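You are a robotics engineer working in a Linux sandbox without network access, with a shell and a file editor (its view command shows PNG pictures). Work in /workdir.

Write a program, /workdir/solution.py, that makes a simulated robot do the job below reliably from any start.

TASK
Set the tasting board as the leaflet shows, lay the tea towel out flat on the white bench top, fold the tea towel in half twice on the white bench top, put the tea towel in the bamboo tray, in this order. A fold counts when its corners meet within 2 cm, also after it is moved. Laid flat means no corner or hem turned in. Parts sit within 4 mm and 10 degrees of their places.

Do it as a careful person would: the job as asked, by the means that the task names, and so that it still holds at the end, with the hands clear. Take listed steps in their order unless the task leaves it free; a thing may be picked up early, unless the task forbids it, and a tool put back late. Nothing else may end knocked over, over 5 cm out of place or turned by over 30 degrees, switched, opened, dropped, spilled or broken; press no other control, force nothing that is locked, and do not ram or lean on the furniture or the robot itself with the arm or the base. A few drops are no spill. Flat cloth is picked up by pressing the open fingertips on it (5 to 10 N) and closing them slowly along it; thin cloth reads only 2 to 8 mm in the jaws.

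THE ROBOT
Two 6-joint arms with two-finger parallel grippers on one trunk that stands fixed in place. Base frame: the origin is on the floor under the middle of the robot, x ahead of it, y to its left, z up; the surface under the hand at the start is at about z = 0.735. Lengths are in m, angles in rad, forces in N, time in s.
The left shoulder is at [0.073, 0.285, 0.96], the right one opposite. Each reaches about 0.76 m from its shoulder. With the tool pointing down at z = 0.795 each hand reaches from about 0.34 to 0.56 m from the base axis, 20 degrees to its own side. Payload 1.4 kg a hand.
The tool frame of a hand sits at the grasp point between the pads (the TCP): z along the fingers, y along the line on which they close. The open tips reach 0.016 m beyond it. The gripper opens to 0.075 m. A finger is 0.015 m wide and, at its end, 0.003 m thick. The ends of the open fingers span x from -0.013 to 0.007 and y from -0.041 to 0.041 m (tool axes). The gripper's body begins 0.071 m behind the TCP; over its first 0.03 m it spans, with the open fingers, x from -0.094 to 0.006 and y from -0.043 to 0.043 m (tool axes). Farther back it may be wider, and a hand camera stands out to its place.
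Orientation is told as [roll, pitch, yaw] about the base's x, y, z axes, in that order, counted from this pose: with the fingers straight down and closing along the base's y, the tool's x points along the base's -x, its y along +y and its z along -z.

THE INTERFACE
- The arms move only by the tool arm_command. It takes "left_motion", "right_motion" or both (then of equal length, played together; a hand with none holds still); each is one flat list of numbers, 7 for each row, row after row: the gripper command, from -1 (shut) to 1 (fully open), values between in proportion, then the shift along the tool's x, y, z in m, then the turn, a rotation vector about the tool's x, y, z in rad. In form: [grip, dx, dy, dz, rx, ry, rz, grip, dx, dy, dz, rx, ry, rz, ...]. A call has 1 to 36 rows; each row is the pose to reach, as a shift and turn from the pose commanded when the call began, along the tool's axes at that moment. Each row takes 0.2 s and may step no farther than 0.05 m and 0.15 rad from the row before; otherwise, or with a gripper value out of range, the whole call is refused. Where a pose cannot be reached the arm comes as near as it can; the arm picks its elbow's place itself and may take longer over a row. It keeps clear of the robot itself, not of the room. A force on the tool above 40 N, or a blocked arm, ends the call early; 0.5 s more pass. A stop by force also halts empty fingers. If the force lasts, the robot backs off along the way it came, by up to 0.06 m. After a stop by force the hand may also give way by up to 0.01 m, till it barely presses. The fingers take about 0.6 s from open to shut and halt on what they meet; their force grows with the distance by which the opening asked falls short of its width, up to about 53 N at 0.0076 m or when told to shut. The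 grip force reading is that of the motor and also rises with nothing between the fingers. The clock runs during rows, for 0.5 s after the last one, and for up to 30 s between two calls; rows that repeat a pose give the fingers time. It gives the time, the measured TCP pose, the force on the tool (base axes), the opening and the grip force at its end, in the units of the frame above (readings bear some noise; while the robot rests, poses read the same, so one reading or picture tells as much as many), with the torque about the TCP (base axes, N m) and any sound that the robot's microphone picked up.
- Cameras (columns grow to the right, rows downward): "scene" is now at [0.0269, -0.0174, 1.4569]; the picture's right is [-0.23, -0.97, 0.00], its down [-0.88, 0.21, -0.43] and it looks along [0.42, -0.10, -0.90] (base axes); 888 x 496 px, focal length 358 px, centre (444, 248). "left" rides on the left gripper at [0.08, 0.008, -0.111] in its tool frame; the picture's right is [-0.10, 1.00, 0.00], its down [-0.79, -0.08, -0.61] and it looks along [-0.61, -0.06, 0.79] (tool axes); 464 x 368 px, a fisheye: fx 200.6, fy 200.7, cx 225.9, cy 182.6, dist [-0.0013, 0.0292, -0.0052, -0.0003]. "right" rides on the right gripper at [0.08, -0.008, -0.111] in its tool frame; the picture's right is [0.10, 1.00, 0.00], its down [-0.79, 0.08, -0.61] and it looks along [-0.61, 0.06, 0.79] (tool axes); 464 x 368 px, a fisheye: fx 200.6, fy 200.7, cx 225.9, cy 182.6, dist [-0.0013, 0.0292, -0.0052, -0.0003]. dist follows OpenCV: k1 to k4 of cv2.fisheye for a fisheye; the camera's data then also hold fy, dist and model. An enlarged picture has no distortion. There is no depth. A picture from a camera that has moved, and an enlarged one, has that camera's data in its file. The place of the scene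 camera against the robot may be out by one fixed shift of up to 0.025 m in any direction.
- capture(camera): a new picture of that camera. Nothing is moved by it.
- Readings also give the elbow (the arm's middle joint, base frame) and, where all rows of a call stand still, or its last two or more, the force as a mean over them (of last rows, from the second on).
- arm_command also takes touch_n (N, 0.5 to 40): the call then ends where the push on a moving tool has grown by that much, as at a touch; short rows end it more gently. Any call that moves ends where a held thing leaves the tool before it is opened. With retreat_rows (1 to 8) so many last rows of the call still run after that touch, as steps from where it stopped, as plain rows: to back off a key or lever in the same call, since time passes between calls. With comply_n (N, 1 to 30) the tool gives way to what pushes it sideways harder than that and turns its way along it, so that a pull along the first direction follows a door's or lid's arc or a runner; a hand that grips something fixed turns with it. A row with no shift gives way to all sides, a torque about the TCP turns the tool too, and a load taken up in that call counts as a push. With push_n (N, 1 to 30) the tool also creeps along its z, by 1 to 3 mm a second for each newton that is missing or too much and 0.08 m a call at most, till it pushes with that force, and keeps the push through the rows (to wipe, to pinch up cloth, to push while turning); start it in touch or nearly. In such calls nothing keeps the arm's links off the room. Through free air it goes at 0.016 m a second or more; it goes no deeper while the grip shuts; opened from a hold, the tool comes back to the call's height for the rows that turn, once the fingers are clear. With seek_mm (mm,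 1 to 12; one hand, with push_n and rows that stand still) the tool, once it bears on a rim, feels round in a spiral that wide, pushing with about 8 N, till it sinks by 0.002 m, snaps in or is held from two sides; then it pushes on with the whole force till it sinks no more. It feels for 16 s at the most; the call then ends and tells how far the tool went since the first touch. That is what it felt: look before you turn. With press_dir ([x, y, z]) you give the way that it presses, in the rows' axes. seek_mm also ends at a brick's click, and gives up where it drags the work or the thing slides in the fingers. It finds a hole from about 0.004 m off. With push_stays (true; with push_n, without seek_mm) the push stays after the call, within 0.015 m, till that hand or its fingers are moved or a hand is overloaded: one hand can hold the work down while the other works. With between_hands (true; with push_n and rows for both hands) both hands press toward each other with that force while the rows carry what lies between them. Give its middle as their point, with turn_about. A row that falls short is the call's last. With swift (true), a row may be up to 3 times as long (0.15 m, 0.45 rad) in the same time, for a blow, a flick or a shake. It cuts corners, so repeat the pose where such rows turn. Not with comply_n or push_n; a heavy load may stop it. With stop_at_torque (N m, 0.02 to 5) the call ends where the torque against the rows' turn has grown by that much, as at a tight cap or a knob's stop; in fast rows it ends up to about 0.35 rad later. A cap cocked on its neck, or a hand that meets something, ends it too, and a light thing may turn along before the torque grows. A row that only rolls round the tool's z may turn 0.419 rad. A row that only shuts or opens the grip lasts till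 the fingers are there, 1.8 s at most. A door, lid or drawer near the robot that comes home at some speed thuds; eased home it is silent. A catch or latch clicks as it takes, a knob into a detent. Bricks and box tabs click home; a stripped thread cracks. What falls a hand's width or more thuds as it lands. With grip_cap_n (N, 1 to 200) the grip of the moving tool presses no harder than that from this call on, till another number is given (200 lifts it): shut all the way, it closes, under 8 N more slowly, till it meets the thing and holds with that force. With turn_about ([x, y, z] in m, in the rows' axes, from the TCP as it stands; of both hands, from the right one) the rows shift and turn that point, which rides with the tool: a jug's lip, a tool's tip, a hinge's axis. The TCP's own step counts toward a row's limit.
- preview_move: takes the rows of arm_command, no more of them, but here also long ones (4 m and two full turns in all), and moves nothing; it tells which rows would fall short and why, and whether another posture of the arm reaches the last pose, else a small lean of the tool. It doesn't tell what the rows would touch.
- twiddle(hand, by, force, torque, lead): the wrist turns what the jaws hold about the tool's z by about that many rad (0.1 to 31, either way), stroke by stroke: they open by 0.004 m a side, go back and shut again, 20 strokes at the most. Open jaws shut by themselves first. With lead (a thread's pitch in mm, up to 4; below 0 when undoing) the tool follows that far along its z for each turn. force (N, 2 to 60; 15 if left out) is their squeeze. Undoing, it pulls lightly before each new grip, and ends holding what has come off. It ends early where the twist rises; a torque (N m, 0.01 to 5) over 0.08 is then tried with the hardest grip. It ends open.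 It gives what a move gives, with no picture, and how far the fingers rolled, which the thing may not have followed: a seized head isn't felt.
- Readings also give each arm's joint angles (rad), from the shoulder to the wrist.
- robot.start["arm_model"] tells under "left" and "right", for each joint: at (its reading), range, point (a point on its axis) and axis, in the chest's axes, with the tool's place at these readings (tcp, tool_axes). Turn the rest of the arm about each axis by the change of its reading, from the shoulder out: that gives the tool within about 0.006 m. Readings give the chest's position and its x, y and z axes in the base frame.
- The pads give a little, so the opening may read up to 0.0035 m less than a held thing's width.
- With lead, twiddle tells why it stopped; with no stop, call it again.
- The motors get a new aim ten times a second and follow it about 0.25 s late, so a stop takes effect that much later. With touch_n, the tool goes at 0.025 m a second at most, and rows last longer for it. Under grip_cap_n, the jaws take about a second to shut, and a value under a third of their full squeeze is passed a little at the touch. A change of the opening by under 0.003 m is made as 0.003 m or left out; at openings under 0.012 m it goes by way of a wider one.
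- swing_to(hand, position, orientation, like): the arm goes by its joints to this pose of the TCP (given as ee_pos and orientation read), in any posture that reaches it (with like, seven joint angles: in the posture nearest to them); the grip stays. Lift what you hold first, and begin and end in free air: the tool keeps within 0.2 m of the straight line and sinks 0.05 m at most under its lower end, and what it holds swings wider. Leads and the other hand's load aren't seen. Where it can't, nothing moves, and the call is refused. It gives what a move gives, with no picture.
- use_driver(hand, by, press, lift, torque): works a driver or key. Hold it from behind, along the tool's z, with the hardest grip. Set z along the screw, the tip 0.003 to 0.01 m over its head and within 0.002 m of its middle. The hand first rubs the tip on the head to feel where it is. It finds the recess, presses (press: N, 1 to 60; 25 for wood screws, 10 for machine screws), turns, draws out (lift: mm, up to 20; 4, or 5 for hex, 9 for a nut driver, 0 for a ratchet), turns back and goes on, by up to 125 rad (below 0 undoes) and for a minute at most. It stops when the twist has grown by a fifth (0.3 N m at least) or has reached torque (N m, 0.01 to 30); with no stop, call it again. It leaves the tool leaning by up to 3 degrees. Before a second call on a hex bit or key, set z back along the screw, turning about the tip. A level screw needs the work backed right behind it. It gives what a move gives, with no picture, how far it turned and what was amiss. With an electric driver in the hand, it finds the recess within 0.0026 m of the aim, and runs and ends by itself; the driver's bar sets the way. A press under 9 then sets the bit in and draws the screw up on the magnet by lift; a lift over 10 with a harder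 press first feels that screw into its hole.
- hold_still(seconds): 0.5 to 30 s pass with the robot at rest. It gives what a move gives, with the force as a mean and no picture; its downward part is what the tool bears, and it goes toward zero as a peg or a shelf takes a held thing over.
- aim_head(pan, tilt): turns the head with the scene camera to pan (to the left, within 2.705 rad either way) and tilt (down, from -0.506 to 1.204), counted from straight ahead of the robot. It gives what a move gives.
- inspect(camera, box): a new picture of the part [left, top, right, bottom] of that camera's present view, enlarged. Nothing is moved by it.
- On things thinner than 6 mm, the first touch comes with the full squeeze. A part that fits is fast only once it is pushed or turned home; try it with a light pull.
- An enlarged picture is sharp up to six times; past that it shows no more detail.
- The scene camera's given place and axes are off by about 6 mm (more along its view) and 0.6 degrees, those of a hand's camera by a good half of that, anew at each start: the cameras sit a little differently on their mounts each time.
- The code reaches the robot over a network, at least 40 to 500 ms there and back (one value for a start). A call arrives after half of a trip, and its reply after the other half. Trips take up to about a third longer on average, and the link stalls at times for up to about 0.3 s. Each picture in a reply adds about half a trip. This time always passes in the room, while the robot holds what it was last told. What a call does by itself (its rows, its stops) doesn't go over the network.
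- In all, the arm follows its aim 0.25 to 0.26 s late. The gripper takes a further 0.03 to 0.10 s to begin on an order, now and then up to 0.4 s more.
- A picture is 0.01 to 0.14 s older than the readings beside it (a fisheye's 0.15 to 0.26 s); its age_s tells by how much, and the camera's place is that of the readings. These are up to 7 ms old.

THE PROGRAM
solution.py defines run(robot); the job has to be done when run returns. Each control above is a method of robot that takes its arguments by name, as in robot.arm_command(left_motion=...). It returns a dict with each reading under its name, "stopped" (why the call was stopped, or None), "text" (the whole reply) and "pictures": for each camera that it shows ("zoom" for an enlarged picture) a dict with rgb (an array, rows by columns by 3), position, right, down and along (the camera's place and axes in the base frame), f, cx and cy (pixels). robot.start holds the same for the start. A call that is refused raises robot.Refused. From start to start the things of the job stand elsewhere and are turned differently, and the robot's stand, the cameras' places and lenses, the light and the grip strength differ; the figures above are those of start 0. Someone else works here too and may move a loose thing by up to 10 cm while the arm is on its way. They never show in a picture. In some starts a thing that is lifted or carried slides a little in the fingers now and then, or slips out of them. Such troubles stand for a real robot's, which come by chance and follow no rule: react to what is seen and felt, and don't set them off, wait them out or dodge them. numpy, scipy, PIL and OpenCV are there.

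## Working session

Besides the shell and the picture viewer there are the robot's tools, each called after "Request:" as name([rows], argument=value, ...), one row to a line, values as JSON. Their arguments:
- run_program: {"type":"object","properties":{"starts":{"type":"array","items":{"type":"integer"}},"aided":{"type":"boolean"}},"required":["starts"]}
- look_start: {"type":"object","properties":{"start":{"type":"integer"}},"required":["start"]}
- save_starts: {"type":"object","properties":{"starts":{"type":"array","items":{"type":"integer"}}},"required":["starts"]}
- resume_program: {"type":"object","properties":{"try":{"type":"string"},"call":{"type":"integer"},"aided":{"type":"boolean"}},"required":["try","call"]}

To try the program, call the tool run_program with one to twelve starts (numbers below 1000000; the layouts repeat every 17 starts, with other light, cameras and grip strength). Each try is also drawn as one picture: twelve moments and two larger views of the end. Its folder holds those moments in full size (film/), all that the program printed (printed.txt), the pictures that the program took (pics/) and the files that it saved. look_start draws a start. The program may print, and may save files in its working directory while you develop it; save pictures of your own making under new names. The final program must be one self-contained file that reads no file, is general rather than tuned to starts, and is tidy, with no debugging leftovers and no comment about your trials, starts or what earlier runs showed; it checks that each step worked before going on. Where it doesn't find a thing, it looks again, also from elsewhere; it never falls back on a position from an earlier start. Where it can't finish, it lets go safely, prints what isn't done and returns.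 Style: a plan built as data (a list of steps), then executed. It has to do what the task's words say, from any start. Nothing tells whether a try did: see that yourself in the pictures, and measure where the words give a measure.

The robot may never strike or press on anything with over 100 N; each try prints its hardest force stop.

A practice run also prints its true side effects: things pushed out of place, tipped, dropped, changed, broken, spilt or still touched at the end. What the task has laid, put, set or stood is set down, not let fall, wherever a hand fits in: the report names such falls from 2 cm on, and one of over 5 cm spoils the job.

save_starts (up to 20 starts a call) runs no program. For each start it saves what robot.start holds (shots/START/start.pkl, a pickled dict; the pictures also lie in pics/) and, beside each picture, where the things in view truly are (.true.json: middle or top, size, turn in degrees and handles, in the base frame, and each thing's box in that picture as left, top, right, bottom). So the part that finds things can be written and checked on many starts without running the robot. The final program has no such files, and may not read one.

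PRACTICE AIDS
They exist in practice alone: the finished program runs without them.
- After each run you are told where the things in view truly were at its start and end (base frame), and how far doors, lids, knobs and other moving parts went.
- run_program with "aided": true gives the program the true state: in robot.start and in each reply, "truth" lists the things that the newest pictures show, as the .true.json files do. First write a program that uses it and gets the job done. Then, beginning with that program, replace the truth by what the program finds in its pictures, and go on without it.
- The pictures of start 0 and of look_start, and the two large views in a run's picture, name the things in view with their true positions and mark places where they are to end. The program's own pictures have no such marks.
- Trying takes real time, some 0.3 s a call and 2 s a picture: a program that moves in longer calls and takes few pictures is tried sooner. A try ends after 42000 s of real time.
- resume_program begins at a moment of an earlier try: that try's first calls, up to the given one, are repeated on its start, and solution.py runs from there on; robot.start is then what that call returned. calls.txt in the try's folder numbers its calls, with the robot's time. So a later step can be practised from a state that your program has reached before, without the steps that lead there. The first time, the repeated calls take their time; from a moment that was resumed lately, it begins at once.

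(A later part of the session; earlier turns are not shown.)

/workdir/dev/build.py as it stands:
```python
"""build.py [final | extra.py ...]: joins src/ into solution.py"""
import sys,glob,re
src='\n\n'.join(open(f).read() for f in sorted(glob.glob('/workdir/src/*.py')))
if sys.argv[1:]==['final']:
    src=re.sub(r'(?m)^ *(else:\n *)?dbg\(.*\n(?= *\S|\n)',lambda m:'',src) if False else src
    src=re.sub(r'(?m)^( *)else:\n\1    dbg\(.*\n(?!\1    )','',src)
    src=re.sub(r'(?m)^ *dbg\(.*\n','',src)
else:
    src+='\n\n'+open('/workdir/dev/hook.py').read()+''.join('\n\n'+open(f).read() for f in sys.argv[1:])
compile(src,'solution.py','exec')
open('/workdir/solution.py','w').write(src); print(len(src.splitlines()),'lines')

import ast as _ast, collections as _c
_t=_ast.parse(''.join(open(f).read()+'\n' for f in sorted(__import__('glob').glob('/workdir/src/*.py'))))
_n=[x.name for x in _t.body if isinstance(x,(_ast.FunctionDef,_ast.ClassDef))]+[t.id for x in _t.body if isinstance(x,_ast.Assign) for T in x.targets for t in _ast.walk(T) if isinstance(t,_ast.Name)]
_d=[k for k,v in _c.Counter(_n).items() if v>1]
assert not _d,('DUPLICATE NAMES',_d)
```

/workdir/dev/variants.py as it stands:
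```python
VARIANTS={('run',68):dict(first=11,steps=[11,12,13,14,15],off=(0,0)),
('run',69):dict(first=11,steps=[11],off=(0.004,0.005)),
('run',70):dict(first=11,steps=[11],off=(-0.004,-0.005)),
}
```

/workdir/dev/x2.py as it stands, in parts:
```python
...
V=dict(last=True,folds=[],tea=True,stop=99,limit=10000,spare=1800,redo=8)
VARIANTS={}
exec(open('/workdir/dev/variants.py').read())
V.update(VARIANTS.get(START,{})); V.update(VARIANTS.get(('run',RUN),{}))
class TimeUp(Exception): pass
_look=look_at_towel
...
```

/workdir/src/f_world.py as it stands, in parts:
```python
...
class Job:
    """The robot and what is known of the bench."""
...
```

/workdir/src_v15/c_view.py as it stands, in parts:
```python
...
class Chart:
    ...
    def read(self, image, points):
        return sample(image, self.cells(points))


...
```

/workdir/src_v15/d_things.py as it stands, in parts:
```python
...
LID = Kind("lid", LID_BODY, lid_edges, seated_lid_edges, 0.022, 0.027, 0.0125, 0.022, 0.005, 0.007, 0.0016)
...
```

```bash
cd /workdir; cat src/k_folds.py; cat src/h_cloth.py
```

```text
# ---------------------------------------------------------------- folding the towel and putting it away

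TILT = 0.8  # how far the fingers point back as they lay a crease down
CORNERS_MEET = 0.02  # how far apart the corners of a fold may lie
HANG_CLEAR = 0.035  # how far the hems hang over the bench

# How a fold is made: the layers that it starts from; for both ends of its crease, the pinch's opening and its good bite;
# how far inside the outline the pinches may be, the best first; the opening at which the fingers stop pressing, their
# force, and how high the fingertips end.
Fold = namedtuple("Fold", "layers openings bites insets gathered force end")
FIRST_FOLD = Fold(1, (0.043, 0.043), ((0.35, 3.6), (0.35, 3.6)), (0.009,), 0.0, 7.0, 0.005)
SECOND_FOLD = Fold(2, (0.043, 0.073), ((0.35, 3.1), (1.9, 3.1)), (0.018, 0.014, 0.01), 0.018, 10.0, 0.007)

# Where the held towel is to be: the place of the fingertips' middle, its turn since it was taken, and the fingers' tilt.
Stage = namedtuple("Stage", "point turn tilt")


def middle_of(pinches):
    return np.mean([each.nip.spot for each in pinches.values()], 0)


def held_poses(job, room, pinches, stage):
    """By hand, the strain and the pose at a stage."""
    spin, middle, widest = rot(UP * stage.turn), middle_of(pinches), max(each.nip.opening for each in pinches.values())
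    points = {hand: stage.point + spin @ at(each.nip.spot - middle, 0) + (widest - each.nip.opening) / 2 * rot(1.7 * stage.tilt) @ UP
              for hand, each in pinches.items()}
    return {hand: holding_at(job, room, hand, points[hand], rot(stage.tilt) @ spin @ each.tool.R) for hand, each in pinches.items()}


def move_held(job, pinches, stages, pace=0.02, turn=0.11):
    room = Room(job.blocks(tray_open=True))
    poses = [held_poses(job, room, pinches, stage) for stage in stages]
    haul(job, {hand: [each[hand][1] for each in poses] for hand in pinches}, pace=pace, turn=turn)


def laying_stages(fold, goal, way, turn):
    """The stages that trail the doubled towel down, going this way, till the fingertips are at the goal."""
    length, tilt = (TOWEL_SIDE - max(fold.openings)) / 2, TILT * np.cross(UP, way)
    steps = ((0.2, length + HANG_CLEAR, 0.0), (0.1, length + HANG_CLEAR - 0.07, 0.3), (0.062, 0.05, 0.75),
             (0.03, fold.end + 0.012, 1.0), (0.015, fold.end + 0.002, 1.0), (0.0, fold.end, 1.0))
    return [Stage(at(goal - back * way[:2], BENCH_Z + rise), turn, share * tilt) for back, rise, share in steps]


def choose_lay(job, fold, pinches, width, way, turn, goals):
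    """The stages for the goal, among these with their costs, that has most room for the towel and suits the arms best."""
    solid, room, best = Room(job.blocks()), Room(job.blocks(tray_open=True)), (np.inf, None)

    def crowding(goal):
        corners = np.array([goal + ahead * way[:2] + side * width / 2 * across(way)
                            for ahead, side in ((0.025, -1), (0.025, 1), (-0.2, 1), (-0.2, -1))])
        border = lifted(border_of(corners), BENCH_Z)
        return 30 * (max(0.035 - solid.distance(border).min(), 0) + max(0.03 + beyond_edge(job.bench, BENCH_HALF, border).max(), 0))

    for cost, goal in sorted(((cost + crowding(goal), goal) for cost, goal in goals), key=lambda option: option[0]):
        if cost >= best[0]:
            break
        stages = laying_stages(fold, goal, way, turn)
        checks = ((stages[0], 0.3), (stages[-1], 1.0), (stages[-1]._replace(point=stages[-1].point + 0.04 * way), 0.5))
        for stage, weight in checks:
            strains, poses = zip(*held_poses(job, room, pinches, stage).values())
            cost += weight * sum(strains) + 40 * max(0.015 - job.rig.gap(dict(zip(pinches, poses)), HOLDING_BALLS), 0)
        best = min(best, (cost, stages), key=lambda option: option[0])
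    dbg("lay plan", best[0], best[1][-1].point, way, turn)
    return best[1]


def fold_by_crease(job, cloth, fold, pinches, stages, way):
    """Lifts the towel by the line of its crease, so that the halves hang together, and trails them down."""
    first, level = stages[0], np.zeros(3)
    start, top = at(middle_of(pinches), BENCH_Z), at(middle_of(pinches), first.point[2])
    pinch(job, cloth, pinches, fold.force, 0.002, fold.layers)
    move_held(job, pinches, [Stage(start + share * (top - start), 0.0, level) for share in (0.3, 0.65, 1.0)])
    dbg("TRUE", "hung", [job.hand_view(hand) and 0 for hand in pinches])
    move_held(job, pinches, [Stage(top + share * (first.point - top), share * first.turn, level) for share in (0.33, 0.66, 1.0)])
    job.rig.call("hold_still", seconds=1.0)
    dbg("TRUE", "ready")
    move_held(job, pinches, stages[1:], [SWEEP, 0.035, 0.02, 0.012, 0.012], 0.25)
    dbg("TRUE", "laid", [job.rig.pose(h).R[:, 2].round(2).tolist() for h in pinches])
    slip_out(job, pinches, [0.045 * way + 0.006 * UP], 0.01 + 0.002 * fold.layers)
    job.folds = [heading(bearing(earlier) + first.turn) for earlier in job.folds] + [way[:2]]


def crease_nips(fold, ends):
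    """By hand, the nips on the line between two points of the outline."""
    line = unit(ends[1] - ends[0])
    hands = ("right", "left") if line[1] > 0 else ("left", "right")
    return {hand: [Nip(end + side * inset * line, across(line), opening, 60 * (fold.insets[0] - inset),
                       gathered=fold.gathered, bite=bite) for inset in fold.insets]
            for hand, end, side, opening, bite in zip(hands, ends, (1, -1), fold.openings, fold.bites)}


def fold_across(job, cloth, fold, ends):
    """Folds the towel along the line through two points, and lays it down with the crease toward the robot."""
    middle, line = ends.mean(0), unit(ends[1] - ends[0])
    ends = [cloth.edge_toward(middle, side * line) for side in (-1, 1)]
    pinches, way = checked_pinches(job, crease_nips(fold, ends)), -job.place.R[:, 0]
    if not pinches:
        return False
    dbg("crease pinches", *[(h, p.nip.spot.round(3).tolist(), p.tool.R[:, 2].round(2).tolist(), round(tool_yaw(p.tool), 2), round(p.ease, 2)) for h, p in pinches.items()])
    goals = [(3 * norm(np.subtract(offset, [-0.02, 0])), job.place([*offset, 0])[:2])
             for offset in itertools.product(np.arange(-0.06, 0.03, 0.015), np.arange(-0.04, 0.07, 0.02))]
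    turn = wrap(2 * (bearing(way) - bearing(across(line)))) / 2
    fold_by_crease(job, cloth, fold, pinches, choose_lay(job, fold, pinches, TOWEL_SIDE / fold.layers, way, turn, goals), way)
    return True


def fold_once(job):
    cloth = look_at_towel(job)
    square = cloth.square(job.place.yaw)
    if flaws_among(cloth.gaps(square), 0.012):
        raise Undone("the towel doesn't lie flat")
    ends = middles_of(square)[[0, 2]]
    if not fold_across(job, cloth, FIRST_FOLD, ends):
        slide_towel(job, cloth, 1, wrap(job.place.yaw + np.pi / 2 - bearing(ends[1] - ends[0])), job.place.p[:2])
        raise Trouble("the towel had to be moved within reach")


def look_at_folded(job):
    """Checks that the towel lies as the folds should have left it.

    Gives the towel, its outline's corners, the number of the side that is the last crease, and the way out across that."""
    cloth = look_at_towel(job, 2 * len(job.folds))
    quad = cloth.quad()
    crease = np.argmax(-np.array([across(side) for side in unit(np.roll(quad, -1, 0) - quad)]) @ job.folds[-1])
    job.folds[-1] = -across(unit(quad[crease - 3] - quad[crease]))
    sides = np.roll(sides_of(quad), -crease)
    wanted = TOWEL_SIDE * np.array([1.0, 0.5, 1.0, 0.5] if len(job.folds) == 1 else [0.5] * 4)
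    dbg("FOLDED", len(job.folds), sides, sides_of(cloth.box()), cloth.misses(np.roll(quad, -crease, 0)), cloth.area / TOWEL_SIDE ** 2)
    if np.abs(sides - wanted).max() > 0.04 or (np.sort(sides_of(cloth.box())) - np.sort(wanted)).max() > 0.022:
        raise Undone("the corners of the folded towel don't meet")
    return cloth, quad, crease, job.folds[-1]


def press_crease(job):
    """Presses the fingertips on the first crease, which the fold leaves standing up."""
    cloth, quad, crease, out = look_at_folded(job)
    for share in (0.21, 0.79):
        spot = quad[crease] + share * (quad[crease - 3] - quad[crease]) - 0.005 * out
        pinches = easiest_pinch(job, [Nip(spot, across(out), FULL_OPENING)])
        if pinches:
            press_on(job, cloth, pinches, 9.0, 0.01, 2)
            job.rig.call("hold_still", seconds=1.0)
            lift_off(job, pinches)


def iron_corners(job):
    """Irons the folded towel's loose corners, of which the topmost tend to curl up."""
    cloth, quad, _, _ = look_at_folded(job)
    gaps = cloth.gaps(quad)
    for number in np.argsort(quad @ sum(job.folds))[:3 - len(job.folds)]:
        gap = gaps[number]
        iron(job, cloth, gap._replace(point=gap.point - 0.003 * len(job.folds) * gap.way, cut=0.0), 2 * len(job.folds))


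def slide_folded(job, facing, goal):
    """Slides the folded towel till its middle is near a goal and its last crease faces this heading."""
    for tries in range(4):
        cloth, _, _, out = look_at_folded(job)
        turn = wrap(facing - bearing(out))
        if abs(turn) < 0.1 + 0.1 * tries and norm(goal - cloth.middle) < 0.015 + 0.015 * tries:
            return
        slide_towel(job, cloth, 2 * len(job.folds), turn, goal)


def turn_lengthwise(job):
    """Slides the doubled towel to where both hands can take its middle; its more curled end is to come on top."""
    def ease(spot):
        offset, angle = spot
        middle, line = job.place([*offset, 0])[:2], heading(job.place.yaw + np.pi / 2 + angle)
        ends = middle + np.outer([-1, 1], job.curled_end * TOWEL_SIDE / 4 * line)
        return ease_of(plan_pinches(job, crease_nips(SECOND_FOLD, ends))) - 2 * norm(offset) - 0.3 * abs(angle)

    offset, angle = max(itertools.product(itertools.product((-0.025, 0.0, 0.025), (-0.03, 0.0, 0.03)), (-0.3, 0.0, 0.3)), key=ease)
    dbg("lengthwise", offset, angle, job.curled_end)
    slide_folded(job, job.place.yaw + angle - job.curled_end * np.pi / 2, job.place([*offset, 0])[:2])


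def fold_again(job):
    cloth, quad, crease, out = look_at_folded(job)
    ends = middles_of(quad)[[crease, crease - 2]]
    if abs(out @ job.place.R[:2, 0]) > 0.55 or not fold_across(job, cloth, SECOND_FOLD, ends):
        turn_lengthwise(job)
        raise Trouble("the towel had to be moved within reach")


def into_tray(job):
    """The way along one of the tray's sides that leads from the towel's place into it."""
    ways = heading(job.tray.yaw + np.arange(4) * np.pi / 2)
    return ways[np.argmax(ways @ (job.tray.p - job.place.p)[:2])]


def turn_to_tray(job):
    """Slides the folded towel in front of the tray, with its last crease toward it."""
    way = into_tray(job)
    slide_folded(job, bearing(way), job.tray.p[:2] - (TRAY_HALF[0] + 0.12 + TOWEL_SIDE / 4) * way)


def scoop(job, cloth, pinches, out):
    """Slides the lower finger of a tilted hand in under the folded towel's crease, and shuts the other one on it."""
    rig, opening = job.rig, 0.03
    (hand, each), = pinches.items()
    start = Stage(at(each.nip.spot + 0.045 * out[:2], BENCH_Z + 0.001), 0.0, TILT * np.cross(UP, out))
    shut = held_poses(job, Room(job.blocks(tray_open=True)), pinches, start)[hand][1]
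    wide = shut.shifted(upper_side(shut) * opening / 2)
    job.come_to({hand: wide.shifted(0.04 * UP)}, opening)
    for height in (0.02, 0.008):
        sight_cloth(job, hand, cloth, each.nip.spot, [0.007, 0.007, 0.003])
        rig.settle(hand, wide.shifted(height * UP))
    rig.settle(hand, wide.shifted(-0.004 * UP), sink=True, press=4.0)
    dbg("TRUE", "down", (rig.pose(hand).p - wide.p) * 1e3, rig.state[hand + "_contact_force"])
    rig.offset[hand] = rig.offset[hand] + (wide.p[2] - rig.pose(hand).p[2]) * UP
    for forward in (0.0, 0.02, 0.045):
        push_on(rig, {hand: [wide.shifted(0.004 * UP - forward * out)]}, pace=0.006)
        dbg("TRUE", "round", (rig.pose(hand).p - wide.p) * 1e3, rig.state[hand + "_contact_force"])
    dbg("view", job.hand_view(hand) and 0)
    now = rig.pose(hand)
    push_on(rig, {hand: [now.shifted(-upper_side(now) * opening / 2)]}, opening=0.0, pace=0.003)
    rig.grip([hand], 0.0, rows=2, grip_cap_n=200)
    dbg("TRUE", "shut")
    if rig.width(hand) < 0.35 * LAYER:
        raise Trouble("the fingers didn't get round the folded towel")


def put_in_tray(job):
    """Takes the folded towel by its last crease and draws it low over the rim into the tray."""
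    cloth, quad, crease, out = look_at_folded(job)
    way, out, edge = at(into_tray(job), 0), at(out, 0), middles_of(quad)[crease]
    pinches = plan_pinches(job, {"left": [Nip(edge - 0.028 * out[:2], out[:2], 0.03)]}) if way @ out > 0.8 else None
    if not pinches:
        turn_to_tray(job)
        raise Trouble("the towel had to be moved within reach")
    scoop(job, cloth, pinches, out)
    now, turn, tilt = tips_of(job.rig.pose("left")), wrap(bearing(way) - bearing(out)), TILT * np.cross(UP, way)
    aside = (now[:2] - cloth.box().mean(0)) @ across(out)
    goal = at(job.tray.p[:2] + (TOWEL_SIDE / 4 - 0.005) * way[:2] + aside * across(way), TRAY_FLOOR_Z + 0.007)
    rim = at(goal - 0.185 * way, BENCH_Z + 0.048)
    move_held(job, pinches, [Stage(now + (rim - now) * [0.4, 0.4, 0.7], turn / 2, rot(-UP * turn / 2) @ tilt),
                             Stage(rim, turn, tilt), Stage(rim + 0.11 * way, turn, tilt),
                             Stage(goal - 0.02 * way + 0.018 * UP, turn, 0.8 * tilt), Stage(goal, turn, 0.6 * tilt)], 0.012)
    dbg("TRUE", "laid")
    slip_out(job, pinches, [0.012 * way + 0.012 * UP, 0.025 * way + 0.04 * UP], 0.014)


def check_tray(job):
    """Checks that the towel lies within the rim, and that no layer stands out from the others at the loose corner."""
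    cloth, quad, _, out = look_at_folded(job)
    dbg("TRAY", job.tray.inverse()(lifted(cloth.box(), 0))[:, :2].round(3).tolist())
    if beyond_edge(job.tray, TRAY_HALF, lifted(cloth.line, BENCH_Z)).max() > -0.005:
        slide_towel(job, cloth, 8, wrap(4 * (job.tray.yaw - bearing(out))) / 4, job.tray.p[:2])
        raise Trouble("the towel had to be moved off the tray's rim")
    apart = norm(cloth.top_layer() - quad[np.argmin(quad @ sum(job.folds))]).min()
    dbg("APART", apart, sides_of(cloth.box()))
    if apart > CORNERS_MEET or sides_of(cloth.box()).max() > TOWEL_SIDE / 2 + 0.8 * CORNERS_MEET:
        raise Undone("the corners of the towel in the tray don't meet")
# ---------------------------------------------------------------- seeing the towel

TOWEL_SIDE = 0.292
SQUARE = np.array([[-1, -1], [1, -1], [1, 1], [-1, 1]])  # near right, far right, far left, near left

# Where the towel falls short of lying flat: the point that it should reach, the way out to there, by how much it falls
# short of its square, and at a corner how much of its tip is missing.
Gap = namedtuple("Gap", "point way size cut")
# A point of the towel's outline, the directions of its two legs, and how much it looks like a corner of the hem.
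Corner = namedtuple("Corner", "point back ahead trust index")


def cloth_points(view, bench):
    """The places on the bench that the towel covers in a picture by the scene camera."""
    chart = Chart(WORK_MIDDLE, 0.75, 0.004)
    mask = (chart.draw(view, is_cloth(view)) > 0.5) & (beyond_edge(bench, BENCH_HALF, chart.points) < 0.02)
    found = blobs(closed(opened(mask, 1), 3), 0.003 / chart.cell ** 2)
    if not found:
        raise Unseen("the tea towel isn't in view")
    return chart.points[found[0]]


def fit_line(points):
    """The middle of points, the direction of their line from the first to the last, and their spread about it."""
    middle = points.mean(0)
    _, spread, axes = np.linalg.svd(points - middle, full_matrices=False)
    return middle, axes[0] * np.sign(axes[0] @ (points[-1] - points[0])), spread[1] / math.sqrt(len(points))


def cross(a, b):
    return a[..., 0] * b[..., 1] - a[..., 1] * b[..., 0]


class Cloth:
    """The towel in an enlarged picture, drawn from above. line: its outline, counterclockwise, 1 mm a step."""

    def __init__(self, view, points, z=BENCH_Z + 0.001):
        low, high = points.min(0), points.max(0)
        self.chart = chart = Chart((low + high) / 2, (high - low).max() / 2 + 0.04, 0.001, z)
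        teal = chart.draw(view, np.maximum(view.teal, 0))
        self.mask = ndimage.binary_fill_holes(blobs(teal > 0.4 * np.median(teal[opened(teal > 0.05, 2)]), 100)[0])
        self.eye = view.pose.p
        self.shade = np.log(chart.draw(view, view.light) + 0.02)
        self.depth = ndimage.distance_transform_edt(self.mask).astype(np.float32) * chart.cell
        self.area = self.mask.sum() * chart.cell ** 2
        self.middle = chart.points[self.mask].mean(0)[:2]
        line = ndimage.gaussian_filter1d(chart.place(outline(self.mask)), 1.2, axis=0, mode="wrap")
        if cv2.contourArea(line.astype(np.float32), True) < 0:
            line = line[::-1]
        run = np.concatenate([[0], np.cumsum(norm(np.roll(line, -1, 0) - line))])
        steps = np.arange(0, run[-1], 0.001)
        self.line = np.stack([np.interp(steps, run[:-1], column, period=run[-1]) for column in line.T], 1)

    def inset(self, point, depth):
        """The nearest place to a point that lies so far inside the outline."""
        places = self.chart.points[np.abs(self.depth - depth) < self.chart.cell][:, :2]
        return places[np.argmin(norm(places - point))]

    def core(self, depth):
        """The middle, or the nearest place to it that lies so far inside the outline."""
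        return self.middle if self.depth_at(self.middle) > depth else self.inset(self.middle, min(depth, 0.9 * self.depth.max()))

    def depth_at(self, points):
        return self.chart.read(self.depth, points)

    def edge_toward(self, point, way):
        """Where the outline is met, going this way from a point inside it."""
        points = point + np.outer(np.arange(0, TOWEL_SIDE, 0.0005), way)
        return points[np.argmax(self.depth_at(points) < 0.0005)]

    def stretch(self, first, last):
        """The outline's points from one index to another."""
        return self.line[np.arange(first, last, 1 if last > first else -1) % len(self.line)]

    def corners(self):
        """The points where the outline turns sharply outward."""
        back, ahead = (unit(np.roll(self.line, k, 0) - self.line) for k in (10, -10))
        angles = np.arctan2(cross(ahead, back), np.sum(ahead * back, 1)) % (2 * np.pi)
        sharpest = (angles == ndimage.minimum_filter1d(angles, 25, mode="wrap")) & (angles < 2.5)
        return [max((self.corner_at(index, *legs) for legs in itertools.permutations((30, 30, 12), 2)), key=lambda c: c.trust)
                for index in np.flatnonzero(sharpest)]

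    def corner_at(self, index, behind, before):
        """A hem's corner is square and sharp, has straight legs and lies flat, so that it is evenly lit."""
        a, back, bent_a = fit_line(self.stretch(index - 3, index - behind))
        b, ahead, bent_b = fit_line(self.stretch(index + 3, index + before))
        tip = self.line[index]
        angle = math.atan2(cross(ahead, back), ahead @ back)
        meeting = a + back * cross(b - a, ahead) / cross(back, ahead) if 0.3 < angle < 2.6 else tip + 0.01
        wedge = np.linspace(0.25e-3, 1e-3, 8)
        shade = self.chart.read(self.shade, tip + wedge[:, None, None] * behind * back + wedge[:, None] * before * ahead)
        flaws = np.array([(angle - np.pi / 2) / 0.2, (bent_a + bent_b) / 0.0014, norm(meeting - tip) / 0.003,
                          shade.std() / 0.06, float(behind != before)])
        return Corner(meeting if norm(meeting - tip) < 0.004 else tip, back, ahead, 1 / (1 + flaws @ flaws / 2), index)

    def bow(self, a, b):
        """How far the outline from one corner on to another strays from the straight line between them."""
        points = self.stretch(a.index, a.index + (b.index - a.index) % len(self.line))
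        return np.abs(cross(points - a.point, unit(b.point - a.point))).max()

    def edge_near(self, point, reach):
        """The outline round a point, with that point as its origin."""
        along = lifted(unit(np.roll(self.line, -3, 0) - np.roll(self.line, 3, 0)), 0.0)
        edge = Edge(lifted(self.line - point[:2], 0.0), along, np.cross(along, UP), "teal", 0.03)
        return part_of(edge, (norm(edge.points) < reach) & (np.arange(len(along)) % 3 == 0))

    def box(self):
        """The smallest rectangle round the outline: its corners, counterclockwise."""
        corners = cv2.boxPoints(cv2.minAreaRect(self.line.astype(np.float32))).astype(float)
        return corners if cv2.contourArea(corners.astype(np.float32), True) > 0 else corners[::-1]

    def quad(self):
        """The corners, counterclockwise, where the lines along the outline's four sides meet."""
        box, lines = self.box(), []
        for a, b in zip(box, np.roll(box, -1, 0)):
            share, inset = (self.line - a) @ (b - a) / norm(b - a) ** 2, cross(unit(b - a), self.line - a)
            points = self.line[(np.abs(share - 0.5) < 0.38) & (inset < 0.03)].astype(np.float32)
            fit = cv2.fitLine(points, cv2.DIST_L1, 0, 1e-5, 1e-4)[:, 0] if len(points) > 20 else [*unit(b - a), *a]
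            lines.append(np.reshape(fit, (2, 2)).astype(float))
        return np.array([p + u * cross(q - p, v) / cross(u, v) for (u, p), (v, q) in zip(np.roll(lines, 1, 0), lines)])

    def square(self, yaw, turned_in=None):
        """The corners that the towel would have if it lay flat, in the order of SQUARE for a heading near yaw.

        turned_in is the number of a side whose hem is known to be turned in."""
        points, box = self.line[::5], self.box()
        yaw += wrap(4 * (bearing(box[1] - box[0]) - yaw)) / 4

        def corners(values):
            turn, shear = yaw + 5 * values[2], 3 * values[3]
            return values[:2] + TOWEL_SIDE / 2 * SQUARE @ [heading(turn + shear), heading(turn + np.pi / 2 - shear)]

        def cost(values):
            outside = -insets(corners(values), points)
            touch = np.exp(-(outside.max(0) / 0.004) ** 2) * (outside.argmax(0) != turned_in)
            return (np.clip(outside.max(0) / 0.004 - 0.5, 0, 3) ** 2 - touch).mean() + (values[3] / 0.05) ** 2

        starts = [np.append(box[np.argmax(box @ offset)] - offset, [0, 0]) for offset in corners(np.zeros(4))]
        fits = [minimize(cost, start, method="Nelder-Mead", options={
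            "initial_simplex": start + 0.005 * np.eye(5, 4), "xatol": 2e-4, "fatol": 1e-3}) for start in starts]
        return corners(min(fits, key=lambda fit: fit.fun).x)

    def gaps(self, square):
        """The gaps at the four corners of a square, then at three stretches of each of its sides."""
        gaps, sides = [], unit(np.roll(square, -1, 0) - square)
        for point, before, after in zip(square, np.roll(sides, 1, 0), sides):
            nearest, axes = self.line[np.argmin(norm(self.line - point))], np.array([before, -after])
            tip = np.linalg.solve(axes, (self.line[norm(self.line - nearest) < 0.03] @ axes.T).max(0))
            way = unit(tip - nearest + 0.012 * unit(before - after))
            gaps.append(Gap(tip, way, self.shortfalls([point])[0], self.misses([tip])[0]))
        for middle, side in zip(middles_of(square), sides):
            for point in middle + np.outer([-0.075, 0.0, 0.075], side):
                size = np.median(self.shortfalls(point + np.outer(np.linspace(-0.04, 0.04, 9), side)))
                gaps.append(Gap(point, -across(side), size, 0.0))
        return gaps

    def top_layer(self):
        """The places that the topmost layer covers: the largest part that no hem or shadow runs through."""
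        slope = ndimage.gaussian_gradient_magnitude(self.shade, 0.8)
        even = self.mask & (slope < max(3 * np.median(slope[self.mask]), 0.025))
        return self.chart.points[blobs(opened(even, 4), 1)[0]][:, :2]

    def tip_height(self, corner, view):
        """How far a corner's tip stands off the bench, by where a picture from elsewhere shows it."""
        places, eyes = self.chart.points[..., :2], np.array([self.eye, view.pose.p])
        near = norm(places - corner) < 0.05
        seen = [places[mask & near] for mask in (self.mask, opened(self.chart.draw(view, is_cloth(view)) > 0.5, 1))]
        if min(map(len, seen)) < 300:
            return 0.0
        tips = np.array([each[np.argmax(each @ (corner - self.middle))] for each in seen])
        parallax = np.subtract(*(tips - eyes[:, :2]) / (eyes[:, 2:] - BENCH_Z))
        return np.subtract(*tips) @ parallax / max(parallax @ parallax, 0.3)

    def shortfalls(self, points):
        """How far points lie outside the outline."""
        return self.misses(points) * (self.depth_at(np.asarray(points)) < 0.0005)

    def misses(self, points):
        """How far points lie from the outline."""
        return norm(np.asarray(points)[:, None] - self.line).min(1)


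def sides_of(polygon):
    return norm(np.roll(polygon, -1, 0) - polygon)


def middles_of(polygon):
    return (polygon + np.roll(polygon, -1, 0)) / 2


def insets(polygon, points):
    """How far points lie inside each side of a counterclockwise polygon."""
    return cross(unit(np.roll(polygon, -1, 0) - polygon)[:, None], points - polygon[:, None])
```

```bash
cd /workdir/dev; python3 - <<'E'
s=open('x2.py').read()
s=s.replace("class TimeUp","exec(V.get('code',''))\nclass TimeUp")
open('x2.py','w').write(s)
open('variants.py','w').write('''HIDE="""
_lp=Job.loose_parts
Job.loose_parts=lambda self,camera,view:[p for p in _lp(self,camera,view) if camera!='scene' or p.kind is not LID]
"""
VARIANTS={('run',72):dict(limit=8400,spare=2500),263:dict(code=HIDE),264:dict(code=HIDE)}
''')
E
python3 build.py x2.py; cp -r ../src ../src_v16
```

```text
3131 lines
```

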